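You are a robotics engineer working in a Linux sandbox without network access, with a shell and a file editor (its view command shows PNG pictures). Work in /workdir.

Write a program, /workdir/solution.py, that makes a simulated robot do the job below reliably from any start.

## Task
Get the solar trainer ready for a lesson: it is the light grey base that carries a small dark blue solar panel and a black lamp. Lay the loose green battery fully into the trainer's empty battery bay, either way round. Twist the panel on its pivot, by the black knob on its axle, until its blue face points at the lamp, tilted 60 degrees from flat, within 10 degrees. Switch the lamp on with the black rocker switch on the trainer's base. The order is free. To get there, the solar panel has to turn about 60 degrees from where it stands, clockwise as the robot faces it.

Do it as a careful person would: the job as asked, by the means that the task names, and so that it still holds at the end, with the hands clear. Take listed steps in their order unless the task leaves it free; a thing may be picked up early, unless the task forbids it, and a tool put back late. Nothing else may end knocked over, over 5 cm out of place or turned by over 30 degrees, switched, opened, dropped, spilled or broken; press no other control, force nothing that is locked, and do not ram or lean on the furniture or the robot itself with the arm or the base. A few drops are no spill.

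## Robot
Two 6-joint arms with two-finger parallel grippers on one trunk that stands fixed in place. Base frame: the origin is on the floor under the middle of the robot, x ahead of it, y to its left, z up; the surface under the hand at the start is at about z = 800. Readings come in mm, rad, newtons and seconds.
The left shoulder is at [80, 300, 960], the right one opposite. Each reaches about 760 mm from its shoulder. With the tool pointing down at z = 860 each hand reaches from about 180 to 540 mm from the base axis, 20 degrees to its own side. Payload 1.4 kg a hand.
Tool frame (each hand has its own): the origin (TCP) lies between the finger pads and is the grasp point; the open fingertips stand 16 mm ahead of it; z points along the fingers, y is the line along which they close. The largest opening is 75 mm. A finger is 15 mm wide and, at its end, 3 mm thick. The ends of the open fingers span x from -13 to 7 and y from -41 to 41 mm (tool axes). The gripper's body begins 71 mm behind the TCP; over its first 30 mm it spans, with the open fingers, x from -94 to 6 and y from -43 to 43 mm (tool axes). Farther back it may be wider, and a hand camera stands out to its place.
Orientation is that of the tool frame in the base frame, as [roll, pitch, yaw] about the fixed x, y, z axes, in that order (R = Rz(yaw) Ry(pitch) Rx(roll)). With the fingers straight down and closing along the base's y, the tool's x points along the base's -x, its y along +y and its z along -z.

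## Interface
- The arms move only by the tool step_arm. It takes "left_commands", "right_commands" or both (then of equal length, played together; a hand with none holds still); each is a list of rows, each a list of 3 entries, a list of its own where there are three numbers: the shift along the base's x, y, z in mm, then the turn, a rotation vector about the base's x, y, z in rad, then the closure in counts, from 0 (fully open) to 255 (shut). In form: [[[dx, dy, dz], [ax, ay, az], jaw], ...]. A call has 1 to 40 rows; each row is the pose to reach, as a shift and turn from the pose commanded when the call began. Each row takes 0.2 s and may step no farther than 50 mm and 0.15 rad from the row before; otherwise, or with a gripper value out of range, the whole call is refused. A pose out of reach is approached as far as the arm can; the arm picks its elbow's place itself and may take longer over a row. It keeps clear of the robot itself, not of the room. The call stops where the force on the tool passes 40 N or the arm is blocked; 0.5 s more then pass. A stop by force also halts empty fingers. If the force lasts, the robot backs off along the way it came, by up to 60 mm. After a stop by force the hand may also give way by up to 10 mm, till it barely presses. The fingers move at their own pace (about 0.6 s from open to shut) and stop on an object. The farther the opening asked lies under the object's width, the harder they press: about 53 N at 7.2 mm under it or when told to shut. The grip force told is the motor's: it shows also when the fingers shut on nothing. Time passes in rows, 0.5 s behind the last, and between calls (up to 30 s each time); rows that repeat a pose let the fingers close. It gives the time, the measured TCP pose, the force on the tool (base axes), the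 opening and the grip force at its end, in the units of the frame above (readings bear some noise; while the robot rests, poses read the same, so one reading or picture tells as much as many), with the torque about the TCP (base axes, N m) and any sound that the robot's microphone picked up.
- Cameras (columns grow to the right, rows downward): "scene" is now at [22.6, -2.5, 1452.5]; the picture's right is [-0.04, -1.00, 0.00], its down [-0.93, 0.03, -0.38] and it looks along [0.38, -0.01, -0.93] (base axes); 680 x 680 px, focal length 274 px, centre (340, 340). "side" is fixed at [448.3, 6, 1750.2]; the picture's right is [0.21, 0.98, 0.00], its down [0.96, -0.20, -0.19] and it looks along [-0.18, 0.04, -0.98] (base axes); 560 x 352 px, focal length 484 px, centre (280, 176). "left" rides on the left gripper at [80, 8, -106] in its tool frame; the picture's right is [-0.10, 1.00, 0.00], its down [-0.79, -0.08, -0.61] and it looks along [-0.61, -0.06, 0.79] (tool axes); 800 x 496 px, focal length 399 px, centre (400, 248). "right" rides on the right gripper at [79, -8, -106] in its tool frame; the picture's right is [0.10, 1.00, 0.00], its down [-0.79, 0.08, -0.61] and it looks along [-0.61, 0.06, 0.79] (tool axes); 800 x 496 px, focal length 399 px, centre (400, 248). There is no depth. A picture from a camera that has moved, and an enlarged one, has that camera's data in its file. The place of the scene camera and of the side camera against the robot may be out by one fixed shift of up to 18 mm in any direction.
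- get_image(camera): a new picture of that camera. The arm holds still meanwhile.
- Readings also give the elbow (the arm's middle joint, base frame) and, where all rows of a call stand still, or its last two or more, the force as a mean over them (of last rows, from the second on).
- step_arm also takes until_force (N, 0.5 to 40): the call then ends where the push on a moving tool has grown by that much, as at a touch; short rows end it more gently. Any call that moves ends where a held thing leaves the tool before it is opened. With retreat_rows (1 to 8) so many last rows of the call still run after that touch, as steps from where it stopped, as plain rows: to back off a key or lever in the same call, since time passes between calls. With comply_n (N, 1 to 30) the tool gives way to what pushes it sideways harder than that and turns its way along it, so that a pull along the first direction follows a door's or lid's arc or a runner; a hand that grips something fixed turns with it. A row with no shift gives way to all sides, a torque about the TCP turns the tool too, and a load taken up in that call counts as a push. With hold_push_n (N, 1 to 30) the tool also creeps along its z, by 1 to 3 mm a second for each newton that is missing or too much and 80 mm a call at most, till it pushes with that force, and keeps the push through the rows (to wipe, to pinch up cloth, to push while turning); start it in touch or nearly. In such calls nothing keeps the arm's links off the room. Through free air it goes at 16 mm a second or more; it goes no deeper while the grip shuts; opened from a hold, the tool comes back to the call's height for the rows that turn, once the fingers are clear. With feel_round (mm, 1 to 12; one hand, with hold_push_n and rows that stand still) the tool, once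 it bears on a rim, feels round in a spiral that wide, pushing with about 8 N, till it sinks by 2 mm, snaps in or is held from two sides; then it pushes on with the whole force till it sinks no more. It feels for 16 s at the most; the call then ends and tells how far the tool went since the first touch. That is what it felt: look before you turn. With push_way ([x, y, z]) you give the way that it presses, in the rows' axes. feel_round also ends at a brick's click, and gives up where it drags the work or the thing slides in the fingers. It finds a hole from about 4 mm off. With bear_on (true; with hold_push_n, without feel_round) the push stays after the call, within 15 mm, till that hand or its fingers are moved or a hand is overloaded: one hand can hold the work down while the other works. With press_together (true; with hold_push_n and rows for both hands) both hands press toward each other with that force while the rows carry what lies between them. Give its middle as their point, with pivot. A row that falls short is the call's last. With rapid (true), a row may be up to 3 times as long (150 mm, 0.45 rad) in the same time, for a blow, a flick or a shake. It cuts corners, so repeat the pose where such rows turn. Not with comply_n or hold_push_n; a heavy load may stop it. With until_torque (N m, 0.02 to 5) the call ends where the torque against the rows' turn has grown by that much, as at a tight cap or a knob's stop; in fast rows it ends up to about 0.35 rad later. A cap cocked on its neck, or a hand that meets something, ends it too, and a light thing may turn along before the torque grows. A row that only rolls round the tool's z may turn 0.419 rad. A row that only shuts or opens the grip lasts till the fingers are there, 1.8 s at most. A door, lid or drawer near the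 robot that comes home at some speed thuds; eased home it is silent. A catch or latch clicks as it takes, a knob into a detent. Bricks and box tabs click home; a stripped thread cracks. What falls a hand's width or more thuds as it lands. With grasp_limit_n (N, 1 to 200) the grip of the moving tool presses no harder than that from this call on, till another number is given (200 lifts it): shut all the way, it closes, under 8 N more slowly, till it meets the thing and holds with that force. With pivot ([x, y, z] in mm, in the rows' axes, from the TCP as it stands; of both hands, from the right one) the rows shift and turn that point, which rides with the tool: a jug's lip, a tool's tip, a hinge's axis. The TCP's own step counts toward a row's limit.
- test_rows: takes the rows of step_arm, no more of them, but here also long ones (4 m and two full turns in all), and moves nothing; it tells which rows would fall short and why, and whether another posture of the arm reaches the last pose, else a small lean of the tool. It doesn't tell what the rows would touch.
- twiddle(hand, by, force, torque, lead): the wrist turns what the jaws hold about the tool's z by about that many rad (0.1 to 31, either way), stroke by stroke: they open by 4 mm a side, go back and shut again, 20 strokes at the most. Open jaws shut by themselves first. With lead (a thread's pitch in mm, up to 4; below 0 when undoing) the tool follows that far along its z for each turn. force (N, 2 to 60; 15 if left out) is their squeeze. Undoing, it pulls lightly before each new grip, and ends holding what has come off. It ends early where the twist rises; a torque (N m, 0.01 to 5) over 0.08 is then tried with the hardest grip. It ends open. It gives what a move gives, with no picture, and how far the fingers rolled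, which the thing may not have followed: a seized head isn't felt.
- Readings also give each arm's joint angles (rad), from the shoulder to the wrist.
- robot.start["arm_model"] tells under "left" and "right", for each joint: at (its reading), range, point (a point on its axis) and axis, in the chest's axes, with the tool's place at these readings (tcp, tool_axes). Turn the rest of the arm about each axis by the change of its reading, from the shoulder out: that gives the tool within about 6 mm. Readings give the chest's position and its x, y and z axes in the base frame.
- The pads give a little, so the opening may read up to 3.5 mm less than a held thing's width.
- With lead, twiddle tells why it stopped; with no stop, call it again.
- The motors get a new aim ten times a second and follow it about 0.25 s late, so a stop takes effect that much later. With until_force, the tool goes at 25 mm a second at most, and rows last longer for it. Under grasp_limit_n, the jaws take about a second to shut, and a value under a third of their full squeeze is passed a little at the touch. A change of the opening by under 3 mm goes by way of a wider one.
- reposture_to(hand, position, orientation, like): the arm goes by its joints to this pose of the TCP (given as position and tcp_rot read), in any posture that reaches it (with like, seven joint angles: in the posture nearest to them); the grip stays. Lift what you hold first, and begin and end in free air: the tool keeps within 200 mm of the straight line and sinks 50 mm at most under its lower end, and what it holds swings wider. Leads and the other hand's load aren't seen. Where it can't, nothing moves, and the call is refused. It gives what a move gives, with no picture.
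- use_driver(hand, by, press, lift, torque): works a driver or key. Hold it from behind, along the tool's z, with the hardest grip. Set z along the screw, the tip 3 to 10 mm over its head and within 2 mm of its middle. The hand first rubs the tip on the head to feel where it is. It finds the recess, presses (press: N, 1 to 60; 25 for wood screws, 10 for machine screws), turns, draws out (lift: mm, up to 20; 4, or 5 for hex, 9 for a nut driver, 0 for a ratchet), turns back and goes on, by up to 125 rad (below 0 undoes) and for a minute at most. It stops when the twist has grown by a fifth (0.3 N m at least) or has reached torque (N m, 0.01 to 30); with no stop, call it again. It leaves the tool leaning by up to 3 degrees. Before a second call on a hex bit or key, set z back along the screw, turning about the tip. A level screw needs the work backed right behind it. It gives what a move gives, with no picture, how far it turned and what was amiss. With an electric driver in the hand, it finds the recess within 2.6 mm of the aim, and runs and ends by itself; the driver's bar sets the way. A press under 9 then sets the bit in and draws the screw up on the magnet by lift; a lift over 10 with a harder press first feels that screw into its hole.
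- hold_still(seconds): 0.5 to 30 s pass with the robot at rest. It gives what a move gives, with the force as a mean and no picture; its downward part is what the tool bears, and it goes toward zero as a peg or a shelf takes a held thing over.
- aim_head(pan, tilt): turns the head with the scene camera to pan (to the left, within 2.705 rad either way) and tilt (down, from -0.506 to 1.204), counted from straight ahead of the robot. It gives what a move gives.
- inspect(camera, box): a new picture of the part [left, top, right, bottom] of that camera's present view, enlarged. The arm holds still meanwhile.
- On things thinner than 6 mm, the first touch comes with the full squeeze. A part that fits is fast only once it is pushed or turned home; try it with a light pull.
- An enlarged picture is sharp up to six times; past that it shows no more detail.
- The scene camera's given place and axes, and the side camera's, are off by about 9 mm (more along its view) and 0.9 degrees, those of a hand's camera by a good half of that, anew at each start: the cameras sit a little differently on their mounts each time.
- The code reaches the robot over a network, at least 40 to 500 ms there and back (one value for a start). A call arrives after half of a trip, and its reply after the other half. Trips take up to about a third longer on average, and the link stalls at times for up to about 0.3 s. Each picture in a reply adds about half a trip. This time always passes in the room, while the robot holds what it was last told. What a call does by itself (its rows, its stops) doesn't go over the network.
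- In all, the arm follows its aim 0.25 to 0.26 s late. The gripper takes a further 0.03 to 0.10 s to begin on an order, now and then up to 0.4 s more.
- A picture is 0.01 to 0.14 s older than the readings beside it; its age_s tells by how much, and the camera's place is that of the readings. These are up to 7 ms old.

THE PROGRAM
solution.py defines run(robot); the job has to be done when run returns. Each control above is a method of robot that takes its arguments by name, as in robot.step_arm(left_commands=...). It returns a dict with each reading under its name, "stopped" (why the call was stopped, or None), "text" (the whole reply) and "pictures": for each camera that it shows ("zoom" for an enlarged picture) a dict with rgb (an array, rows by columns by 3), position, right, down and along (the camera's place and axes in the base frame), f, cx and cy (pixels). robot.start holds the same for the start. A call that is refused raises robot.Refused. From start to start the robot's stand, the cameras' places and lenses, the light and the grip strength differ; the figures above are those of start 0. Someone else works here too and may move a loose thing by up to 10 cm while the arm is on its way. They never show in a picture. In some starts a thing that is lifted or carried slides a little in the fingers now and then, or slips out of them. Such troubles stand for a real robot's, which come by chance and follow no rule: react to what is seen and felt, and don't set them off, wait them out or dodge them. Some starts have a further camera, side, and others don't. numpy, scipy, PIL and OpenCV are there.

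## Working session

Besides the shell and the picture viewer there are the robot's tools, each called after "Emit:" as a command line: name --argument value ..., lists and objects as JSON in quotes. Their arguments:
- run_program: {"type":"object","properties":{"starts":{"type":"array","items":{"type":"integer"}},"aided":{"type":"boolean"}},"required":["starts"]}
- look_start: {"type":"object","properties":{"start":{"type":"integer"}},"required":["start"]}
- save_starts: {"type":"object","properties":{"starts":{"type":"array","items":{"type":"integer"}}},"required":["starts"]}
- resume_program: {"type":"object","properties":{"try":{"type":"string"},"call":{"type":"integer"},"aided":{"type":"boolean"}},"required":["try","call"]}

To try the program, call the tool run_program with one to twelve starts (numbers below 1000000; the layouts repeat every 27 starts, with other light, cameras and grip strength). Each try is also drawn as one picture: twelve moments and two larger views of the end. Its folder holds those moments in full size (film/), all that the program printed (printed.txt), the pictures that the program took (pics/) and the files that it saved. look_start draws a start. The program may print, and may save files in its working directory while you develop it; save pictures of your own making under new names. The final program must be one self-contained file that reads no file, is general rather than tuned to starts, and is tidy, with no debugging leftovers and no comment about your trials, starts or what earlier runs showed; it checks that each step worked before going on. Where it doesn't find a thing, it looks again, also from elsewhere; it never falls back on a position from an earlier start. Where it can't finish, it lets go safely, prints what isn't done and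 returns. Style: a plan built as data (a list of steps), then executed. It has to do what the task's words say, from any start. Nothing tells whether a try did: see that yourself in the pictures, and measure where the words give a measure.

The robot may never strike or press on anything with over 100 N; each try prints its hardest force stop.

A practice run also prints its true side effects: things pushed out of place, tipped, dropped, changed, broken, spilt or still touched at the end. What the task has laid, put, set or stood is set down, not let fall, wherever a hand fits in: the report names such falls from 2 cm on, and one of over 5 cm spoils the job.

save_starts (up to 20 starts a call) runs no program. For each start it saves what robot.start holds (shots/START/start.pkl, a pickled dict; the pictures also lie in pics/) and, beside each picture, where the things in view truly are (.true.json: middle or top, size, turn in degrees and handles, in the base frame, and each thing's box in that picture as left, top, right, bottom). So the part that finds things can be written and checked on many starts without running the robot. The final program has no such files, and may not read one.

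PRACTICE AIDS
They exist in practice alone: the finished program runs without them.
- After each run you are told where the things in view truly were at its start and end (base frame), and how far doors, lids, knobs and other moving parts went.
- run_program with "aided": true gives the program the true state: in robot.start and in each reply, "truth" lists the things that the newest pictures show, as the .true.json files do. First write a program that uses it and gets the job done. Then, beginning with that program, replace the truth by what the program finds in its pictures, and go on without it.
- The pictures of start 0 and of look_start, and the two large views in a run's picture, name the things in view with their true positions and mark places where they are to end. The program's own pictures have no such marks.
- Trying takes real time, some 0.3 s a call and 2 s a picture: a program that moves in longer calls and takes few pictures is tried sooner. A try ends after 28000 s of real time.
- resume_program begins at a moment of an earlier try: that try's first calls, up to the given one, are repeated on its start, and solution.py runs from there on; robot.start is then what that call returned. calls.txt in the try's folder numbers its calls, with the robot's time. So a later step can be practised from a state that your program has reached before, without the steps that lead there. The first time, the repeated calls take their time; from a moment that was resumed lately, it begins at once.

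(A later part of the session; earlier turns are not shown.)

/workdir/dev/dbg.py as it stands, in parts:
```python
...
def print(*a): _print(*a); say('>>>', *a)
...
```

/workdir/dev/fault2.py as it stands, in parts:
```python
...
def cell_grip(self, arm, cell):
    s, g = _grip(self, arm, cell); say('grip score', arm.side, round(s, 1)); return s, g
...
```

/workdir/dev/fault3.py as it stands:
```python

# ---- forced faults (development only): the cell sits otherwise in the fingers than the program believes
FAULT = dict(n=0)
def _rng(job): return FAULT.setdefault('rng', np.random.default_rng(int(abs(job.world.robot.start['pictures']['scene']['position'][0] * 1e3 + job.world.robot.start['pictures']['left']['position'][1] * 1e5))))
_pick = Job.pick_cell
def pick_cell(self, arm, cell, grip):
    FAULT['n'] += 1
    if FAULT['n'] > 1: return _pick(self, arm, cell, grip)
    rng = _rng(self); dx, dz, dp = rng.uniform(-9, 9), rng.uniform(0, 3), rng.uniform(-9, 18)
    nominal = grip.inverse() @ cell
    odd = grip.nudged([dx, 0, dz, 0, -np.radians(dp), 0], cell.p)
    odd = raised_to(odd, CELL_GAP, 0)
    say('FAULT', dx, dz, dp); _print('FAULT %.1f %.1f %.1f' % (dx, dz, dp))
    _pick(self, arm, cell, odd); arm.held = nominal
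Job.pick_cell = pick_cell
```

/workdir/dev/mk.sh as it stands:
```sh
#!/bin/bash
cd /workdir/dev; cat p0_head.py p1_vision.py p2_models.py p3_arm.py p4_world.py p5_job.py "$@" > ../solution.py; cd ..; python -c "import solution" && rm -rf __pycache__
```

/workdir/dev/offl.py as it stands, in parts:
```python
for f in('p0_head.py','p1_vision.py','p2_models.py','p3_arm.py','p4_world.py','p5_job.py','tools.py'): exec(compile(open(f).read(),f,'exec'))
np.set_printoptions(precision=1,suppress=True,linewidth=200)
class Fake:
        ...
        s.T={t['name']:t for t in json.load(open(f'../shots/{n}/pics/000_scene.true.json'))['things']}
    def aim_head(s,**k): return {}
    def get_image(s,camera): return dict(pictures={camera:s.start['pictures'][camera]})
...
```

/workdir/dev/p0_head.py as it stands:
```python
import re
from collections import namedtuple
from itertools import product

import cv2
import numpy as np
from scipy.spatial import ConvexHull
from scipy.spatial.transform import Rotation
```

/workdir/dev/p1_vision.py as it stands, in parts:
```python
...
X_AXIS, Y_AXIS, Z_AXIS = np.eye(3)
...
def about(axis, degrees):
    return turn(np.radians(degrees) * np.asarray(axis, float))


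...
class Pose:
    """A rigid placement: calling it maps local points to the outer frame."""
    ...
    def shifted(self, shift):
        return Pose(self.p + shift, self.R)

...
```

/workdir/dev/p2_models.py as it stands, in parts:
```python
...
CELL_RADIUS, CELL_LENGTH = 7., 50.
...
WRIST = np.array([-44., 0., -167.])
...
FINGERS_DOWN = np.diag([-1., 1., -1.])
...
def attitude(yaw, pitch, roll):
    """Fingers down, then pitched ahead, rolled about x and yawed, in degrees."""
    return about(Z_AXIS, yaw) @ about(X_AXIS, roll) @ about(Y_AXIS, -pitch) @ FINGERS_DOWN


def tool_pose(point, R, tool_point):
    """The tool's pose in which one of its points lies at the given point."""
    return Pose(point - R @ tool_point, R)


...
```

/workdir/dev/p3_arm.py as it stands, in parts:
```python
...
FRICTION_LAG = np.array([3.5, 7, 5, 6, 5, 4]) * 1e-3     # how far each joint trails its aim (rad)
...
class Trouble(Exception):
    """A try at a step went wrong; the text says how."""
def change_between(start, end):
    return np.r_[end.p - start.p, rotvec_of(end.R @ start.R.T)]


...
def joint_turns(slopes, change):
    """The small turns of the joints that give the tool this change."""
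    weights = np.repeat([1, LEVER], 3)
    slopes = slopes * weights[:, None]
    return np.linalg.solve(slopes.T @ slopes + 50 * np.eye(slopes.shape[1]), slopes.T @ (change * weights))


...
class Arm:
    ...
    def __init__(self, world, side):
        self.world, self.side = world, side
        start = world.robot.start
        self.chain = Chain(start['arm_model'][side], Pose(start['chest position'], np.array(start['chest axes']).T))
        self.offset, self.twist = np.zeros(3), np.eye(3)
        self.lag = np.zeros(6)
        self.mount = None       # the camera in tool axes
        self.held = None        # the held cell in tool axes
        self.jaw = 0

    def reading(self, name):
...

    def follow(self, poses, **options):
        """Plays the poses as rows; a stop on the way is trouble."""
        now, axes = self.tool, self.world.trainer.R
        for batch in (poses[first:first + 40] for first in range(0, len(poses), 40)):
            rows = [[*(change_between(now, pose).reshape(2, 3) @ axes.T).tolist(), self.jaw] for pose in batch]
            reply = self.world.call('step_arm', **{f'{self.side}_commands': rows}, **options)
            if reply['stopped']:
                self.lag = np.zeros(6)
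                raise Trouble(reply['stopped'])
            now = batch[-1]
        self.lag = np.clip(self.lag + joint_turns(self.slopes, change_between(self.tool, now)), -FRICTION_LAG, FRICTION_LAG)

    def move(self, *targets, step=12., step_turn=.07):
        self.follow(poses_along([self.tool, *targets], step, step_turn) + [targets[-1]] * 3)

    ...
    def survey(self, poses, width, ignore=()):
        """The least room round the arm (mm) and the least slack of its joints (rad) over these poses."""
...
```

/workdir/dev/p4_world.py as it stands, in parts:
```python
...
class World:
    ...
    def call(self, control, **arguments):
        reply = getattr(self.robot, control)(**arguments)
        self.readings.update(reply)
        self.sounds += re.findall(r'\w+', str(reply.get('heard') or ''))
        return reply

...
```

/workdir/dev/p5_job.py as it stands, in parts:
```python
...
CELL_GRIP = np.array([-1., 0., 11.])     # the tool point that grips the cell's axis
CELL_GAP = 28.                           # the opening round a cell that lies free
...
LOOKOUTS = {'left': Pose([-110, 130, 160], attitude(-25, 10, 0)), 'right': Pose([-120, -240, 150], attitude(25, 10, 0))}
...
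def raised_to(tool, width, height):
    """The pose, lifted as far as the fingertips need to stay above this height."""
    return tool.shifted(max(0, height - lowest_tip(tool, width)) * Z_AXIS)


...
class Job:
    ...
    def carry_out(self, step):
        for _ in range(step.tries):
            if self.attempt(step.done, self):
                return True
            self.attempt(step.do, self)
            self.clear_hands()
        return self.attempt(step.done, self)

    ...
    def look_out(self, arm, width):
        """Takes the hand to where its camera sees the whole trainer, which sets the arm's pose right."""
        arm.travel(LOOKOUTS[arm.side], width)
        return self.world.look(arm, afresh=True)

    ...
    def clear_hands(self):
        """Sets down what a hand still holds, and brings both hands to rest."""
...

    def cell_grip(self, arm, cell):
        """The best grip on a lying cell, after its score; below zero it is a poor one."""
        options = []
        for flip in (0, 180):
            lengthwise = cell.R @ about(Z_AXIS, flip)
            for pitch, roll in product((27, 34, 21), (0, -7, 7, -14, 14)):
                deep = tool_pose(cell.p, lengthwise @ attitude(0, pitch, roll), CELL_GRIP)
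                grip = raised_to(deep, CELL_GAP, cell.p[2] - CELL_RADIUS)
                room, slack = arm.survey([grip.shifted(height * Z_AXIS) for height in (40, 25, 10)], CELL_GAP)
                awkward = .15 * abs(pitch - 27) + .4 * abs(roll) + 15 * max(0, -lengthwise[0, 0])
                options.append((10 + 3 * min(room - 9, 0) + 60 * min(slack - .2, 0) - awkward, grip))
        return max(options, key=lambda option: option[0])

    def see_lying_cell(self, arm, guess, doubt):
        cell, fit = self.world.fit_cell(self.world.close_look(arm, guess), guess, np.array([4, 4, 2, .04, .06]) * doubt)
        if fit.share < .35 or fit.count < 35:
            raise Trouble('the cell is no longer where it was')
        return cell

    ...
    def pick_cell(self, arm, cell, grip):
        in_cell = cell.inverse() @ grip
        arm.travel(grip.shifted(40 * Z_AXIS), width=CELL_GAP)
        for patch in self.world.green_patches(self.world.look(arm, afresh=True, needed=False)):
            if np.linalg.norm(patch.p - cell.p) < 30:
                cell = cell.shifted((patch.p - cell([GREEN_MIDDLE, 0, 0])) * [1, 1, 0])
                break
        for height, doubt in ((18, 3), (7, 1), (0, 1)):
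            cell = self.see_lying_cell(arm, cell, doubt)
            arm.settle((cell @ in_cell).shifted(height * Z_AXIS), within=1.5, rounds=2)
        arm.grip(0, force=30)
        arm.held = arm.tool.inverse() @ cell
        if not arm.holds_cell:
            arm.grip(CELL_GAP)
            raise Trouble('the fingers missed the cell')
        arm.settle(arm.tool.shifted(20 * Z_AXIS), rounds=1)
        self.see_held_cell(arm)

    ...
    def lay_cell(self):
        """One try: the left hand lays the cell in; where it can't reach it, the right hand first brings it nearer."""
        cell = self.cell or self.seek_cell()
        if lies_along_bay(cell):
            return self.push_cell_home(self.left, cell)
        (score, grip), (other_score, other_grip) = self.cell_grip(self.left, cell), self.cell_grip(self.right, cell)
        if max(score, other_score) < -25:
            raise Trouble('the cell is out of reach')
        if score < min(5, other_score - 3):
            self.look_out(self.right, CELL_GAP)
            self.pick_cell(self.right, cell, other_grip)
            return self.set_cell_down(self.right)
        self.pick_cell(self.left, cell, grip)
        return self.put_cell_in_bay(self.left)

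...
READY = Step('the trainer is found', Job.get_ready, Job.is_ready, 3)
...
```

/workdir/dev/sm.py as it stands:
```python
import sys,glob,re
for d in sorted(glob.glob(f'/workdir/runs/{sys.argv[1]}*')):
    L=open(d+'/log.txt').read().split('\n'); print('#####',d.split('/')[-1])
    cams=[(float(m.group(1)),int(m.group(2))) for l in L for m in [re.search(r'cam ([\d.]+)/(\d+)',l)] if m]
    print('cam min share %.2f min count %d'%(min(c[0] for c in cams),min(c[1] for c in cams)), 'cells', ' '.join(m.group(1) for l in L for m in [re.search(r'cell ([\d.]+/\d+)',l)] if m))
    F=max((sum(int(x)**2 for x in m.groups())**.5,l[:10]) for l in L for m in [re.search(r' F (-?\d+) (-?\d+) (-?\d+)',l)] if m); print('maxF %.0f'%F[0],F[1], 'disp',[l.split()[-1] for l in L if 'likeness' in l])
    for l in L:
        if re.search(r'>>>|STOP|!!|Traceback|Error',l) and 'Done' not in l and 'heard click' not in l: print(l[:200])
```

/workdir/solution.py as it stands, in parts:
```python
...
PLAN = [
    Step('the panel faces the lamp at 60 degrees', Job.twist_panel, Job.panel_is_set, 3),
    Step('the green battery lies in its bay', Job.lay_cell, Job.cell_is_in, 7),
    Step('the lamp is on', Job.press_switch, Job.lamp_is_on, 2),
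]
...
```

```bash
cd /workdir/dev; python sm.py 015 | cut -c1-300; sed -n '/== put_cell/,/== clear/p' ../runs/015_start25/log.txt | cut -c1-125 | tail -42;  grep -E '==|>>>' ../runs/015_start25/log.txt; grep -B14 'missed' ../runs/015_start27/log.txt | cut -c1-125
```

```text
##### 015_start24
cam min share 0.76 min count 129 cells 0.59/84 0.95/135 0.91/125 0.90/123 0.57/78 0.72/52 0.79/57 0.81/58 0.79/58 0.78/58 0.78/58 0.77/57 0.78/58 0.63/90 0.97/138 0.63/89 0.96/136
maxF 13 [101 172s] disp ['1.000', '0.993', '0.688', '0.688']
##### 015_start25
cam min share 0.76 min count 150 cells 0.59/84 0.96/136 0.95/129 0.81/110 0.68/92 0.74/59 0.67/51 0.69/53 0.76/61 0.81/66 0.81/65 0.81/65 0.81/64 0.63/89 0.91/129 0.62/88 0.89/127 0.65/92 0.89/127
maxF 8 [41 77s]   disp ['1.000', '0.995', '0.678', '0.677']
##### 015_start26
cam min share 0.64 min count 98 cells 0.54/77 0.88/125 0.95/131 0.92/125 0.69/94 0.98/52 0.89/51 0.89/51 0.88/53 0.88/53 0.92/54 0.90/53 0.61/86 0.96/134 0.64/90 0.94/132
maxF 8 [39 71s]   disp ['1.000', '0.994', '0.680', '0.681']
##### 015_start27
cam min share 0.65 min count 124 cells 0.61/87 0.89/127 0.84/114 0.77/105 0.76/103 0.61/87 0.94/134 0.96/132 0.94/128 0.62/85 0.85/58 0.81/55 0.82/56 0.84/59 0.85/58 0.84/59 0.83/58 0.64/90 0.96/137 0.64/90 0.96/136
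maxF 8 [32 48s]   disp ['1.000', '0.997', '0.688', '0.690']
[43 68s]   !! left hand out of reach, approached as far as the arm can row 4 (row 4: the arm would meet the robot's body; short by 6.0 mm and 0.017 rad)
[46 70s]   !! left hand out of reach, approached as far as the arm can row 2 (row 2: the arm would meet the robot's body; short by 8.0 mm and 0.0 rad)
[47 71s]   !! left hand out of reach, approached as far as the arm can row 1 (row 1: the arm would meet the robot's body; short by 4.0 mm and 0.0 rad)
[49 72s]   !! left hand out of reach, approached as far as the arm can row 1 (row 1: the arm would meet the robot's body; short by 5.0 mm and 0.0 rad)
[50 73s]   !! left hand out of reach, approached as far as the arm can row 1 (row 1: the arm would meet the robot's body; short by 4.0 mm and 0.0 rad)
[52 76s] >>> lay cell: the fingers missed the cell
##### 015_start28
cam min share 0.80 min count 147 cells 0.64/90 0.96/135 0.90/123 0.82/112 0.50/68 0.79/41 0.71/34 0.80/44 0.77/41 0.85/45 0.96/51 0.96/52 0.96/52 0.61/86 0.96/136 0.63/89 0.96/136
maxF 9 [13 22s]   disp ['1.000', '0.997', '0.674', '0.675']
##### 015_start3
cam min share 0.79 min count 159 cells 0.63/89 0.96/137 0.96/133 0.96/132 0.86/118 0.89/67 0.88/66 0.87/65 0.91/68 0.91/69 0.91/69 0.91/69 0.63/90 0.95/133 0.64/91 0.95/133
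maxF 8 [26 40s]   disp ['1.000', '0.999', '0.697', '0.696']
[53 92s] == put_cell_in_bay
[54 98s]    l 23 [-13.6 218.8  38.5] tip [-127.7  -48.1   61.5] F 4 -2 -1 w 12.8
[55 98s] cam 0.95/234 [-2.2 -5.   8.3] [-0.7  2.   0.8] panel 59.0
[56 98s] cell 0.67/51 [-137.8  -52.2   68.5] yaw 2.4 tilt -15.6 true [-139.  -53.   67.] -89.0 68
[57 101s]    l 7 [16.4  8.7 -8.7] tip [-122.1  -43.2   60.8] F -3 1 0 w 12.8
[58 102s]    l 4 [-0.2 -0.4 -4.4] tip [-121.5  -43.    56. ] F -2 1 0 w 12.8
[58 102s] settled, off [-1.6  0.6 -1. ] [-0.1  0.2 -0. ]
[59 102s] cam 0.85/196 [-0.8 -0.5  1.3] [-0.2  0.1 -0.1] panel 59.0
[60 102s] cell 0.69/53 [-128.   -43.3   59.2] yaw -0.1 tilt -14.8 true [-128.  -44.   57.] -92.0 70
[61 108s]    l 18 [89.7  0.7  0.2] tip [-29.4 -45.4  58.8] F -5 1 -1 w 12.8
[62 109s]    l 4 [-1.1  0.7  2. ] tip [-29.1 -44.5  56.8] F 2 -1 0 w 12.8
[63 111s]    l 4 [-4.2 -0.2 -0.1] tip [-33.6 -44.6  53.9] F 4 -1 -1 w 12.8
[63 111s] settled, off [-1.2 -0.9 -3.1] [ 0.   0.2 -0. ]
[64 111s] cam 0.82/295 [0.9 0.2 0. ] [0.  0.4 0.3] panel 59.0
[65 111s] cell 0.76/61 [-40.8 -43.2  55.1] yaw -0.9 tilt -19.6 true [-39. -44.  54.] -92.0 70
[66 114s]    l 5 [ 2.3 -1.2 -4.4] tip [-32.1 -42.3  48.5] F 5 -1 -1 w 12.8
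[67 115s]    l 4 [ 2.9 -1.5  2.8] tip [-30.7 -42.9  48.5] F 2 -1 -2 w 12.8
[68 117s]    l 4 [ 0.7 -0.5  2.2] tip [-29.4 -43.   50.5] F 1 0 -2 w 12.8
[68 117s] settled, off [0.9 0.5 0.2] [ 0.1 -0.1 -0.1]
[69 117s] cam 0.83/300 [-0.2  0.8 -1.5] [-0.3  0.   0.1] panel 59.0
[70 117s] cell 0.81/66 [-38.  -42.   50.4] yaw -1.3 tilt -14.6 true [-35. -43.  49.] -91.0 76
[71 119s]    l 4 [-0.  -0.4 -5.2] tip [-27.6 -43.4  45.9] F 4 -1 0 w 12.8
[72 121s]    l 4 [-1.   2.5 -2.1] tip [-29.9 -41.6  43.9] F 4 -2 -1 w 12.8
[72 121s] settled, off [-0.3  1.5 -0.5] [ 0.1 -0.3  0.2]
[73 121s] cam 0.88/317 [ 0.1 -0.3 -0.4] [-0.1 -0.  -0.2] panel 59.0
[74 121s] cell 0.81/65 [-38.1 -42.5  44.6] yaw -0.3 tilt -13.0 true [-36. -43.  43.] -90.0 78
[75 123s]    l 4 [ 5.4 -0.  -2.3] tip [-22.8 -44.6  50.7] F -4 1 0 w 12.8
[76 125s]    l 5 [-1.4  2.  -7.3] tip [-22.6 -43.6  47.4] F -3 0 2 w 12.8
[76 125s] settled, off [ 1.3 -0.6  3.1] [-0.2 -0.5  0.1]
[77 125s] cam 0.83/293 [-0.5 -1.2  0.9] [-0.  -0.1 -0. ] panel 59.0
[78 125s] cell 0.81/65 [-31.1 -44.9  49.6] yaw -0.0 tilt -12.8 true [-29. -45.  48.] -89.0 78
[79 128s]    l 5 [-1.7  2.4 -6.1] tip [-22.1 -45.1  48.5] F -2 0 3 w 12.8
[80 129s]    l 4 [-2.1  2.1 -4.4] tip [-22.1 -45.2  48.2] F -3 1 4 w 12.8
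[80 129s] settled, off [ 1.7 -2.3  3.8] [-0.5 -0.4  0. ]
[81 129s] cam 0.84/294 [0.3 0.5 0.1] [-0.2 -0.1 -0. ] panel 59.0
[82 129s] cell 0.81/64 [-29.9 -45.2  49.6] yaw -0.4 tilt -12.5 true [-28. -46.  48.] -89.0 78
[83 132s]    l 4 [0. 0. 0.] tip [-21.  -45.7  49.6] F 0 0 1 w 19.7
[83 132s] grip (20,) 19.7 0.1 tip [-21.9 -45.9  49.3]
[83 132s] == clear_hands
[9 9s] == clear_hands
[33 58s] == clear_hands
[53 92s] == put_cell_in_bay
[83 132s] == clear_hands
[89 142s] == push_cell_home
[103 171s] == clear_hands
[133 226s] == clear_hands
[144 236s] >>> Done: the panel faces the lamp at 60 degrees; the green battery lies in its bay; the lamp is on
[46 70s]    l 7 [ -0.    3.3 -20.6] tip [-125.3 -261.3   24.7] F 0 -2 0 w 27.8
[47 71s]   !! left hand out of reach, approached as far as the arm can row 1 (row 1: the arm would meet the robot's body; sho
[47 71s]    l 6 [ -0.    0.7 -12.1] tip [-125.4 -261.3   24.6] F 1 -1 1 w 27.8
[47 71s] settled, off [-0.1 -0.7 12.1] [-0.3  0.   0.2]
[48 71s] cell 0.76/103 [-120.  -260.8    5.8] yaw -0.3 tilt -0.2 true [-115. -260.    7.] -90.0 90
[49 72s]   !! left hand out of reach, approached as far as the arm can row 1 (row 1: the arm would meet the robot's body; sho
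[49 72s]    l 7 [ -0.1   0.4 -19.3] tip [-125.4 -261.2   24.6] F 1 -2 1 w 27.8
[50 73s]   !! left hand out of reach, approached as far as the arm can row 1 (row 1: the arm would meet the robot's body; sho
[50 73s]    l 7 [  0.    0.4 -19.3] tip [-125.4 -261.2   24.5] F 0 -1 0 w 27.8
[50 73s] settled, off [-0.1 -0.4 19.1] [-0.3  0.1  0.2]
[51 75s]    l 4 [0. 0. 0.] tip [-125.3 -261.2   24.1] F -1 0 0 w 0.0
[51 75s] grip (0,) 0.0 0.2 tip [-126.1 -261.2   23.5]
[52 76s]    l 4 [0. 0. 0.] tip [-125.3 -261.3   24.3] F 0 0 0 w 28.0
[52 76s] grip (28.0,) 28.0 0.1 tip [-126.1 -261.3   23.7]
[52 76s] >>> lay cell: the fingers missed the cell
```

```bash
cd /workdir/dev; cat > exp4.py <<'EOF'

def run(robot):
    job = Job(robot); job.carry_out(READY); w = job.world; w.panel = 60
    job.look_out(job.left, 28); job.look_out(job.right, 28); job.clear_hands()
    out = []
    def test(arm, poses):
        now, axes = arm.tool, w.trainer.R
        rows = [[*(change_between(now, pose).reshape(2, 3) @ axes.T).tolist(), arm.jaw] for pose in poses]
        return robot.test_rows(**{arm.side + '_commands': rows})
    first = 0
    for x, y in product((-215, -185, -150, -115, -60), (-360, -310, -260, -210, -160, -100, -40)):
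        for h in (0, 40, -40):
            c = Pose([x, y, 7], about(Z_AXIS, h)); line = '%d %d %d' % (x, y, h)
            for arm in (job.left, job.right):
                s, g = job.cell_grip(arm, c)
                r = test(arm, [g.shifted(40 * Z_AXIS), g])
                if first < 4: first += 1; print({k: v for k, v in r.items() if k != 'pictures'})
                line += ' | %s %.0f %s' % (arm.side[0], s, r['text'][:170].replace('\n', ' '))
            out.append(line)
    open('map.txt', 'w').write('\n'.join(out))
EOF
./mk.sh exp4.py
```

```text
(no output)
```

Emit:
run_program --starts '[27]' --aided true

```text
start 27: the program ran to its end; ended at 69 s after 225 calls; force stops 0; side effects: none; picture: runs/016_start27/film.png
truly, at the start (base frame, mm): green cell middle [335.0, -130.0, 807.0], turned -90.0 degrees; solar trainer right cell bay top [415.0, 87.0, 830.0], turned 90.0 degrees; solar panel middle [445.0, 190.0, 882.0], turned to 0.0 degrees (shut 0.0, open 80.0); solar trainer lamp switch middle [489.0, 20.0, 835.0], turned to -7.0 degrees (shut -7.0, open 7.0); distance sensor middle [428.0, 358.0, 811.0], turned 89.0 degrees; servo middle [431.0, 426.0, 825.0], turned 92.0 degrees; rover kit tray middle [440.0, 470.0, 815.0], turned 90.0 degrees; robot wheel middle [492.0, 454.0, 816.0], turned 89.0 degrees; solar trainer middle [450.0, 130.0, 896.0], turned 90.0 degrees; motor driver module middle [418.0, 490.0, 809.0], turned 91.0 degrees; small motor middle [504.0, 514.0, 812.0], turned 90.0 degrees; red cell middle [415.0, 53.0, 837.0], turned -90.0 degrees; small motor middle [503.0, 553.0, 812.0], turned 90.0 degrees; balance pan middle [628.0, -330.0, 893.0], turned 90.0 degrees; lab balance side door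 middle [630.0, -229.0, 992.0], slid to 0.0 (shut 0.0, open 108.0); purple cell middle [767.0, 124.0, 837.0], turned -90.0 degrees
truly, at the end (base frame, mm): green cell middle [335.0, -130.0, 807.0], turned -90.0 degrees; solar trainer right cell bay top [415.0, 87.0, 830.0], turned 90.0 degrees; solar panel middle [445.0, 190.0, 882.0], turned to 0.0 degrees (shut 0.0, open 80.0); solar trainer lamp switch middle [489.0, 20.0, 835.0], turned to -7.0 degrees (shut -7.0, open 7.0); distance sensor middle [428.0, 358.0, 811.0], turned 89.0 degrees; servo middle [431.0, 426.0, 825.0], turned 92.0 degrees; motor driver module middle [418.0, 490.0, 809.0], turned 91.0 degrees; rover kit tray middle [440.0, 470.0, 815.0], turned 90.0 degrees; robot wheel middle [492.0, 454.0, 816.0], turned 89.0 degrees; solar trainer middle [450.0, 130.0, 896.0], turned 90.0 degrees; small motor middle [504.0, 514.0, 812.0], turned 90.0 degrees; small motor middle [503.0, 553.0, 812.0], turned 90.0 degrees; red cell middle [415.0, 53.0, 837.0], turned -90.0 degrees; balance pan middle [628.0, -330.0, 893.0], turned 90.0 degrees; lab balance side door middle [630.0, -229.0, 992.0], slid to 0.0 (shut 0.0, open 108.0)
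truly, parts that move: solar panel turns from 0 (shut) to 80 (open) degrees: 0 at the start, 0 to 0 on the way, 0 at the end; solar trainer lamp switch turns from -7 (shut) to 7 (open) degrees: -7 at the start, -7 to -7 on the way, -7 at the end; lab balance side door slides from 0 (shut) to 108 (open) mm: 0 at the start, 0 to 0 on the way, 0 at the end
92.0], 'handles': [[685.0, -212.0, 998.0]], 'moves': 'slides', 'axis': [-1.0, 0.0, 0.0], 'now': 0.0, 'shut_open': [0.0, 108.0]}]}
{'stopped': None, 'text': 'every row is in reach', 'every row is in reach': '', 'truth': [{'name': 'green cell', 'centre': [335.0, -130.0, 807.0], 'size': [14.0, 14.0, 50.0], 'yaw': -90.0, 'tilt': 90, 'foot_top_z': [798.0, 816.0]}, {'name': 'solar trainer right cell bay', 'top': [415.0, 87.0, 830.0], 'size': [18.0, 54.0], 'yaw': 90.0}, {'name': 'solar panel', 'centre': [445.0, 190.0, 882.0], 'handles': [[504.0, 190.0, 882.0]], 'moves': 'turns', 'axis': [1.0, 0.0, 0.0], 'pivot': [435.0, 190.0, 882.0], 'now': 0.0, 'shut_open': [0.0, 80.0]}, {'name': 'solar trainer lamp switch', 'centre': [489.0, 20.0, 835.0], 'handles': [[498.0, 20.0, 839.0]], 'moves': 'turns', 'axis': [0.0, 1.0, 0.0], 'pivot': [489.0, 20.0, 834.0], 'now': -7.0, 'shut_open': [-7.0, 7.0]}, {'name': 'distance sensor', 'centre': [428.0, 358.0, 811.0], 'size': [45.0, 20.0, 14.0], 'yaw': 89.0, 'tilt': 0, 'foot_top_z': [804.0, 818.0]}, {'name': 'servo', 'centre': [431.0, 426.0, 825.0], 'size': [54.0, 20.0, 43.0], 'yaw': 92.0, 'tilt': 0, 'foot_top_z': [804.0, 847.0]}, {'name': 'motor driver module', 'centre': [418.0, 490.0, 809.0], 'size': [46.0, 40.0, 10.0], 'yaw': 91.0, 'tilt': 0, 'foot_top_z': [804.0, 814.0]}, {'name': 'rover kit tray', 'centre': [440.0, 470.0, 815.0], 'size': [300.0, 200.0, 30.0], 'yaw': 90.0, 'tilt': 0, 'foot_top_z':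 [800.0, 830.0]}, {'name': 'robot wheel', 'centre': [492.0, 454.0, 816.0], 'size': [65.0, 65.0, 24.0], 'yaw': 89.0, 'tilt': 0, 'foot_top_z': [804.0, 828.0]}, {'name': 'solar trainer', 'centre': [450.0, 130.0, 896.0], 'size': [300.0, 160.0, 192.0], 'yaw': 90.0, 'tilt': 0, 'foot_top_z': [800.0, 992.0]}, {'name': 'small motor', 'centre': [504.0, 514.0, 812.0], 'size': [21.0, 40.0, 16.0], 'yaw': 90.0, 'tilt': 0, 'foot_top_z': [804.0, 820.0]}, {'name': 'small motor', 'centre': [503.0, 553.0, 812.0], 'size': [21.0, 40.0, 16.0], 'yaw': 90.0, 'tilt': 0, 'foot_top_z': [804.0, 820.0]}, {'name': 'red cell', 'centre': [415.0, 53.0, 837.0], 'size': [14.0, 14.0, 50.0], 'yaw': -90.0, 'tilt': 90, 'foot_top_z': [828.0, 846.0]}, {'name': 'balance pan', 'centre': [628.0, -330.0, 893.0], 'size': [90.0, 90.0, 16.0], 'yaw': 90.0, 'tilt': 0, 'foot_top_z': [885.0, 901.0]}, {'name': 'lab balance side door', 'centre': [630.0, -229.0, 992.0], 'handles': [[685.0, -212.0, 998.0]], 'moves': 'slides', 'axis': [-1.0, 0.0, 0.0], 'now': 0.0, 'shut_open': [0.0, 108.0]}]}
```

```bash
cd /workdir/dev; python - <<'EOF'
import re
L=open('../runs/016_start27/map.txt').read().split('\n')
for l in L[:3]: print(l)
print([l for l in L if 'body' in l][0])
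def sh(p):
    m=re.match(r' ?([lr]) (-?\d+) (.*)',p); t=m.group(3)
    return '%s%4s %-7s'%(m.group(1),m.group(2),'ok' if 'every row' in t else ('body' if 'body' in t else 'X')+''.join(re.findall(r'short by (\d+)',t)[-1:]))
for i in range(0,len(L),3):
    print('%-10s'%' '.join(L[i].split()[:2]),' || '.join(' '.join(sh(p) for p in l.split('|')[1:]) for l in L[i:i+3]))
EOF
```

```text
-215 -360 0 | l 5 left hand would fall short: row 2 (row 2: the arm would meet the robot's body; short by 36.0 mm and 0.0 rad; no clear posture reaches the last pose from here; it does wit | r 9 right hand would fall short: row 1, 2 (row 1: the arm would meet the robot's body; short by 121.0 mm and 0.14 rad; no clear posture reaches the last pose from here; it do
-215 -360 40 | l -7 every row is in reach | r 9 every row is in reach
-215 -360 -40 | l 10 every row is in reach | r 10 right hand would fall short: row 1, 2 (row 1: the arm would meet the robot's body; short by 136.0 mm and 0.506 rad; another posture of the arm reaches the last pose)
-215 -360 0 | l 5 left hand would fall short: row 2 (row 2: the arm would meet the robot's body; short by 36.0 mm and 0.0 rad; no clear posture reaches the last pose from here; it does wit | r 9 right hand would fall short: row 1, 2 (row 1: the arm would meet the robot's body; short by 121.0 mm and 0.14 rad; no clear posture reaches the last pose from here; it do
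-215 -360  l   5 body36  r   9 body121 || l  -7 ok      r   9 ok      || l  10 ok      r  10 body136
-215 -310  l  10 ok      r  10 body161 || l   0 ok      r  10 body104 || l  10 ok      r  10 body170
-215 -260  l  10 ok      r  10 body203 || l   6 ok      r  10 body161 || l  10 ok      r  10 body205
-215 -210  l  10 ok      r  10 body243 || l   9 ok      r  10 body211 || l  10 ok      r  10 ok     
-215 -160  l  10 ok      r  10 body279 || l   9 ok      r  10 body257 || l  10 ok      r  10 ok     
-215 -100  l  10 ok      r  10 ok      || l  10 ok      r  10 body301 || l  10 ok      r   8 ok     
-215 -40   l  10 ok      r  10 ok      || l  10 ok      r  10 ok      || l  10 ok      r   5 ok     
-185 -360  l   4 ok      r  10 body109 || l  -7 ok      r  10 ok      || l   9 body9   r  10 body115
-185 -310  l  10 ok      r  10 body147 || l   0 ok      r  10 ok      || l  10 ok      r  10 ok     
-185 -260  l  10 ok      r  10 body181 || l   8 ok      r  10 ok      || l  10 ok      r  10 ok     
-185 -210  l  10 ok      r  10 ok      || l  10 ok      r  10 ok      || l  10 ok      r  10 ok     
-185 -160  l  10 ok      r  10 ok      || l  10 ok      r  10 ok      || l  10 ok      r  10 ok     
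-185 -100  l  10 ok      r  10 ok      || l  10 ok      r  10 ok      || l  10 ok      r  10 ok     
-185 -40   l  10 ok      r  10 ok      || l  10 ok      r  10 ok      || l  10 ok      r   9 ok     
-150 -360  l   4 ok      r  10 ok      || l -13 ok      r  10 ok      || l   9 ok      r  10 ok     
-150 -310  l   9 body10  r  10 ok      || l   4 ok      r  10 ok      || l  10 ok      r  10 ok     
-150 -260  l  10 ok      r  10 ok      || l   7 ok      r  10 ok      || l  10 ok      r  10 ok     
-150 -210  l  10 ok      r  10 ok      || l  10 ok      r  10 ok      || l  10 ok      r  10 ok     
-150 -160  l  10 ok      r  10 ok      || l  10 ok      r  10 ok      || l  10 ok      r  10 ok     
-150 -100  l  10 ok      r  10 ok      || l  10 ok      r  10 ok      || l  10 ok      r  10 ok     
-150 -40   l  10 ok      r  10 ok      || l  10 ok      r  10 ok      || l  10 ok      r  10 ok     
-115 -360  l   3 ok      r  10 ok      || l -24 X21     r  10 ok      || l   7 ok      r  10 ok     
-115 -310  l   7 ok      r  10 ok      || l  -1 ok      r  10 ok      || l  10 ok      r  10 ok     
-115 -260  l  10 ok      r  10 ok      || l   6 ok      r  10 ok      || l  10 ok      r  10 ok     
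-115 -210  l  10 ok      r  10 ok      || l  10 ok      r  10 ok      || l  10 ok      r  10 ok     
-115 -160  l  10 ok      r  10 ok      || l  10 ok      r  10 ok      || l  10 ok      r  10 ok     
-115 -100  l  10 ok      r  10 ok      || l  10 ok      r  10 ok      || l  10 ok      r  10 ok     
-115 -40   l  10 ok      r  10 ok      || l  10 ok      r  10 ok      || l  10 ok      r  10 ok     
-60 -360   l  -8 ok      r  10 ok      || l-352 X62     r  10 ok      || l  -2 ok      r  10 ok     
-60 -310   l   4 ok      r  10 ok      || l -12 X17     r  10 ok      || l   9 ok      r  10 ok     
-60 -260   l   9 ok      r  10 ok      || l   4 ok      r  10 ok      || l  10 ok      r  10 ok     
-60 -210   l  10 ok      r  10 ok      || l   7 ok      r  10 ok      || l  10 ok      r  10 ok     
-60 -160   l -42 ok      r -42 ok      || l -41 ok      r -41 ok      || l -45 ok      r -45 ok     
-60 -100   l -55 ok      r -55 ok      || l -56 ok      r -56 ok      || l -56 ok      r -56 ok     
-60 -40    l -55 ok      r -55 ok      || l -55 ok      r -55 ok      || l -55 ok      r -58 ok     
```

```bash
cd /workdir/dev; python - <<'EOF'
s=open('p3_arm.py').read()
old=s[s.index("    def follow(self"):s.index("    def move(self")]
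new='''    def commands(self, start, poses):
        axes = self.world.trainer.R
        rows = [[*(change_between(start, pose).reshape(2, 3) @ axes.T).tolist(), self.jaw] for pose in poses]
        return {f'{self.side}_commands': rows}

    def reaches(self, poses):
        """Whether the arm can pass through these poses without meeting the robot's own body."""
        return 'fall short' not in self.world.call('test_rows', **self.commands(self.tool, poses))['text']

    def follow(self, poses, **options):
        """Plays the poses as rows; a stop on the way is trouble."""
        aim = self.tool
        for batch in (poses[first:first + 40] for first in range(0, len(poses), 40)):
            reply = self.world.call('step_arm', **self.commands(aim, batch), **options)
            if reply['stopped']:
                self.lag = np.zeros(6)
                raise Trouble(reply['stopped'])
            aim = batch[-1]
        self.lag = np.clip(self.lag + joint_turns(self.slopes, change_between(self.tool, aim)), -FRICTION_LAG, FRICTION_LAG)

'''
s=s.replace(old,new)
open('p3_arm.py','w').write(s)
s=open('p5_job.py').read()
old=s[s.index("    def cell_grip(self"):s.index("    def see_lying_cell")]
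new='''    def cell_grip(self, arm, cell):
        """The best grip on a lying cell, after its score; below zero it is a poor one."""
        options = []
        for flip, pitch, roll in product((0, 180), (27, 34, 21, 14), (0, -7, 7, -14, 14)):
            lengthwise = cell.R @ about(Z_AXIS, flip)
            deep = tool_pose(cell.p, lengthwise @ attitude(0, pitch, roll), CELL_GRIP)
            grip = raised_to(deep, CELL_GAP, cell.p[2] - CELL_RADIUS)
            room, slack = arm.survey([grip.shifted(height * Z_AXIS) for height in (40, 25, 10)], CELL_GAP)
            awkward = .15 * abs(pitch - 27) + .4 * abs(roll) + 15 * max(0, -lengthwise[0, 0])
            failed = 8 * sum(np.linalg.norm(grip(WRIST) - missed(WRIST)) < 15 for missed in arm.missed_grips)
            options.append((10 + 3 * min(room - 9, 0) + 60 * min(slack - .2, 0) - awkward - failed, grip))
        for score, grip in sorted(options, key=lambda option: -option[0]):
            if score > -25 and arm.reaches([LOOKOUTS[arm.side], grip.shifted(40 * Z_AXIS), grip.shifted([-10, 0, -10])]):
                return score, grip
        return -np.inf, None

'''
s=s.replace(old,new)
s=s.replace("if max(score, other_score) < -25:","if not (grip or other_grip):")
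s=s.replace("""            arm.grip(CELL_GAP)
            raise Trouble('the fingers missed the cell')""","""            arm.missed_grips.append(grip)
            arm.grip(CELL_GAP)
            raise Trouble('the fingers missed the cell')""")
open('p5_job.py','w').write(s)
s=open('p3_arm.py').read()
s=s.replace("""        self.jaw = 0
""","""        self.missed_grips = []
        self.jaw = 0
""",1)
open('p3_arm.py','w').write(s)
EOF
sed -i 's/def aim_head(s,\*\*k): return {}/def aim_head(s,**k): return {}\n    def test_rows(s,**k): return dict(text="")/' offl.py
cat > exp4.py <<'EOF'

def run(robot):
    job = Job(robot); job.carry_out(READY); w = job.world; w.panel = 60
    job.look_out(job.left, 28); job.look_out(job.right, 28); job.clear_hands()
    out = []
    def eul(R):
        a = Rotation.from_matrix(R @ FINGERS_DOWN).as_euler('ZXY', True); return '%4.0f %3.0f %3.0f' % (a[0], -a[2], a[1])
    for x, y in ((-215, -260), (-205, -300), (-185, -330), (-150, -355), (-115, -360), (-150, -310), (-205, -215), (-115, -260), (-60, -340), (-20, -260)):
        line = '%4d %4d' % (x, y)
        for h in (0, 40, -40):
            c = Pose([x, y, 7], about(Z_AXIS, h))
            for arm in (job.left, job.right):
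                s, g = job.cell_grip(arm, c)
                line += ' | %s %3.0f %s' % (arm.side[0], s, eul(g.R) if g else '-' * 12)
        out.append(line)
    print('\n'.join(out))
EOF
./mk.sh exp4.py
```

```text
(no output)
```

Emit:
run_program --starts '[27]' --aided true

```text
start 27: the program ran to its end; ended at 44 s after 99 calls; force stops 0; side effects: none; picture: runs/017_start27/film.png
truly, at the start (base frame, mm): green cell middle [335.0, -130.0, 807.0], turned -90.0 degrees; solar trainer right cell bay top [415.0, 87.0, 830.0], turned 90.0 degrees; solar panel middle [445.0, 190.0, 882.0], turned to 0.0 degrees (shut 0.0, open 80.0); solar trainer lamp switch middle [489.0, 20.0, 835.0], turned to -7.0 degrees (shut -7.0, open 7.0); distance sensor middle [428.0, 358.0, 811.0], turned 89.0 degrees; servo middle [431.0, 426.0, 825.0], turned 92.0 degrees; rover kit tray middle [440.0, 470.0, 815.0], turned 90.0 degrees; robot wheel middle [492.0, 454.0, 816.0], turned 89.0 degrees; solar trainer middle [450.0, 130.0, 896.0], turned 90.0 degrees; motor driver module middle [418.0, 490.0, 809.0], turned 91.0 degrees; small motor middle [504.0, 514.0, 812.0], turned 90.0 degrees; red cell middle [415.0, 53.0, 837.0], turned -90.0 degrees; small motor middle [503.0, 553.0, 812.0], turned 90.0 degrees; balance pan middle [628.0, -330.0, 893.0], turned 90.0 degrees; lab balance side door middle [630.0, -229.0, 992.0], slid to 0.0 (shut 0.0, open 108.0); purple cell middle [767.0, 124.0, 837.0], turned -90.0 degrees
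truly, at the end (base frame, mm): green cell middle [335.0, -130.0, 807.0], turned -90.0 degrees; solar trainer right cell bay top [415.0, 87.0, 830.0], turned 90.0 degrees; solar panel middle [445.0, 190.0, 882.0], turned to 0.0 degrees (shut 0.0, open 80.0); solar trainer lamp switch middle [489.0, 20.0, 835.0], turned to -7.0 degrees (shut -7.0, open 7.0); distance sensor middle [428.0, 358.0, 811.0], turned 89.0 degrees; servo middle [431.0, 426.0, 825.0], turned 92.0 degrees; motor driver module middle [418.0, 490.0, 809.0], turned 91.0 degrees; rover kit tray middle [440.0, 470.0, 815.0], turned 90.0 degrees; robot wheel middle [492.0, 454.0, 816.0], turned 89.0 degrees; solar trainer middle [450.0, 130.0, 896.0], turned 90.0 degrees; small motor middle [504.0, 514.0, 812.0], turned 90.0 degrees; small motor middle [503.0, 553.0, 812.0], turned 90.0 degrees; red cell middle [415.0, 53.0, 837.0], turned -90.0 degrees; balance pan middle [628.0, -330.0, 893.0], turned 90.0 degrees; lab balance side door middle [630.0, -229.0, 992.0], slid to 0.0 (shut 0.0, open 108.0)
truly, parts that move: solar panel turns from 0 (shut) to 80 (open) degrees: 0 at the start, 0 to 0 on the way, 0 at the end; solar trainer lamp switch turns from -7 (shut) to 7 (open) degrees: -7 at the start, -7 to -7 on the way, -7 at the end; lab balance side door slides from 0 (shut) to 108 (open) mm: 0 at the start, 0 to 0 on the way, 0 at the end
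-215 -260 | l   9   -0  21   0 | r   9   -0  21   0 | l   8   40  14   0 | r   9   40  21   0 | l   9  -40  21   0 | r  10  -40  27   0
-205 -300 | l   9   -0  21   0 | r   9   -0  21   0 | l   3   40  14  -7 | r   9   40  21   0 | l   9  -40  21   0 | r  10  -40  27   0
-185 -330 | l   6   -0  21  -7 | r   9   -0  21   0 | l   1   40  14 -14 | r   9   40  21   0 | l   8  -40  21   0 | r  10  -40  27   0
-150 -355 | l   1   -0  21 -14 | r   9   -0  21   0 | l -10 -140  34  14 | r  10   40  27   0 | l   9  -40  34   0 | r  10  -40  27   0
-115 -360 | l   3   -0  34 -14 | r  10   -0  27   0 | l -inf ------------ | r  10   40  27   0 | l   8  -40  34   0 | r  10  -40  27   0
-150 -310 | l   6   -0  21  -7 | r   9   -0  21   0 | l   4   40  21 -14 | r  10   40  27   0 | l  10  -40  27   0 | r  10  -40  27   0
-205 -215 | l   9   -0  21   0 | r   9   -0  21   0 | l   9   40  21   0 | r   9   40  21   0 | l   9  -40  21   0 | r  10  -40  27   0
-115 -260 | l  10   -0  27   0 | r  10   -0  27   0 | l   7   40  27  -7 | r  10   40  27   0 | l  10  -40  27   0 | r  10  -40  27   0
 -60 -340 | l   2   -0  34 -14 | r  10   -0  27   0 | l -inf ------------ | r  10   40  27   0 | l   6  -40  34   0 | r  10  -40  27   0
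 -20 -260 | l   8   -0  34   0 | r  10   -0  27   0 | l  -1   40  27 -14 | r  10   40  27   0 | l  10  -40  27   0 | r  10  -40  27   0
```

```bash
cd /workdir/dev; cat > p0_head.py <<'EOF'
"""Gets the solar trainer ready: tilts its panel, lays the green battery in its bay and switches its lamp on.

The trainer and the battery are found by fitting the outlines of their shapes to pictures. The same fit in
a hand's camera sets that arm's readings right, so all moves are planned in the trainer's own frame.
PLAN, at the end, lists the steps; each has a check by the head's camera and is tried again if that fails.
"""
import re
from collections import namedtuple
from itertools import product

import cv2
import numpy as np
from scipy.spatial import ConvexHull
from scipy.spatial.transform import Rotation

EOF
./mk.sh; awk 'length>120{print FILENAME":"FNR": "length": "$0}' p[0-5]_*.py; python -m pyflakes ../solution.py 2>&1 | head; python - <<'EOF'
import re
s=open('/workdir/solution.py').read()
for n in set(re.findall(r'def (\w+)',s))|set(re.findall(r'^([A-Z_]+)[ ,]',s,re.M))|set(re.findall(r'self\.(\w+)',s)):
    if len(re.findall(r'\b'+n+r'\b',s))<2: print('unused',n)
print(len(s.split('\n')))
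print([l for l in s.split('\n') if 'rocker' in l and 'self.rocker' in l])
EOF
```

```text
p2_models.py:36: 122: CELL_GREEN = Solid('cell', np.vstack([cone([-13.5, 0, 0], [23.2, 0, 0], 7, 7), cone([23.3, 0, 0], [24.2, 0, 0], 6.9, 6)]),
p2_models.py:60: 125:             Solid(name, np.array(waist + section(-52.8, -54.8, 8.1, 21.4)), 'finger', joints=[Z_AXIS, -Z_AXIS], spacing=2.5),
p2_models.py:66: 121:     box([-42, 0, -71], [86, 96, 28]), box([-82, 0, -92], [26, 32, 24]), cone([-44, 0, -80], [-44, 0, -195], 30, 30, 12))]
p3_arm.py:140: 124:         self.lag = np.clip(self.lag + joint_turns(self.slopes, change_between(self.tool, aim)), -FRICTION_LAG, FRICTION_LAG)
p3_arm.py:166: 123:             angles, here = self.chain.solve(self.world.trainer @ Pose(pose.p - self.offset, self.twist.T @ pose.R), angles)
p3_arm.py:223: 126:         ways = sorted(product((30, 45, 60, 80), (0, 10, 20), (0, -15, 15, -30, 30)), key=lambda way: np.abs(way) @ [.2, 1, 1])
p3_arm.py:224: 133:         routes = ([backed_off(tool_pose(now(FINGERTIPS), about(X_AXIS, roll) @ now.R @ about(Y_AXIS, -pitch), FINGERTIPS), distance)]
p4_world.py:41: 128:         return Picture(self.call('inspect', camera=name, box=[int(v) for v in (*corner, *(corner + size))])['pictures']['zoom'])
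p4_world.py:44: 122:         """The camera's pose from the trainer's outlines, and the panel's angle; hand lists parts in the camera's axes."""
p4_world.py:50: 124:             return fit_outlines([(picture, scene)], start, [spread[0]] * 3 + [spread[1]] * 3 + [panel_spread], TRAINER_CUES)
p4_world.py:68: 124:         grid = np.stack([*np.meshgrid(xs, ys, indexing='ij'), np.full((len(xs), len(ys)), BENCH_HEIGHT + BASE_SIZE[2])], -1)
p4_world.py:69: 134:         top = cv2.remap(picture.rgb, picture.pixels(picture.told, grid).astype(np.float32), None, cv2.INTER_LINEAR).astype(np.float32)
p4_world.py:70: 126:         grey = ((top.max(2) - top.min(2) < .25 * top.max(2)) & (top.mean(2) > .6 * np.median(top.mean(2)))).astype(np.float32)
p4_world.py:85: 127:         return self.enlarged('scene', camera, np.vstack([box([0, 0, 40], [200, 340, 80]), box([0, -110, 160], [90, 100, 80])]))
p4_world.py:97: 121:                         heading = about(Z_AXIS, Rotation.from_matrix(whole.told.R @ camera.R.T).as_euler('xyz', True)[2])
p4_world.py:129: 122:         return cv2.remap(picture.cues['dark'], picture.pixels(self.head, grid).astype(np.float32), None, cv2.INTER_LINEAR)
p4_world.py:150: 124:         hand = hand_parts(arm.mount.inverse(), arm.width) + (cell_parts(arm.mount.inverse() @ arm.held) if arm.held else [])
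p4_world.py:163: 130:         return Sight(self.enlarged(arm.side, camera, cell(box([0, 0, 0], [80, 46, 20]))), camera, hand_parts(arm.tool, arm.width))
p4_world.py:200: 129:                 guesses.append(Pose([*points.mean(0)[:2], level], about(Z_AXIS, np.degrees(np.arctan2(axes[1, 1], axes[0, 1])))))
p5_job.py:134: 130:             arc = [start.nudged([0, 0, 0, np.radians(a), 0, 0], KNOB) for a in np.linspace(0, angle, 2 + int(abs(angle) / 3))[1:]]
p5_job.py:170: 123:         return bool(self.cell and lies_along_bay(self.cell) and abs(self.cell.p[0] - BAY[0]) < 4.5 and is_level(self.cell))
p5_job.py:193: 121:             if score > -25 and arm.reaches([LOOKOUTS[arm.side], grip.shifted(40 * Z_AXIS), grip.shifted([-10, 0, -10])]):
p5_job.py:256: 128:         if abs(slope_of(cell) + BAY_DIP) > 8 or cell.p[2] > BAY[2] + 16 or min(arm.survey([pose.shifted(12 * Z_AXIS)], 20)) < 0:
p5_job.py:314: 122:         likeness = cv2.matchTemplate(self.world.display_face(), self.idle_display[4:-4, 4:-4], cv2.TM_CCOEFF_NORMED).max()
python3.13: No module named pyflakes
unused __call__
unused run
unused __matmul__
1174
['        self.rocker = -ROCKER_TILT', '        return trainer_parts(self.panel, self.rocker)', '            return camera, trainer_parts(self.panel + v[6], self.rocker) + [(s, camera @ pose) for s, pose in hand]', '        views = [(picture, lambda v: (self.head, trainer_parts(v[0], self.rocker)))]']
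```

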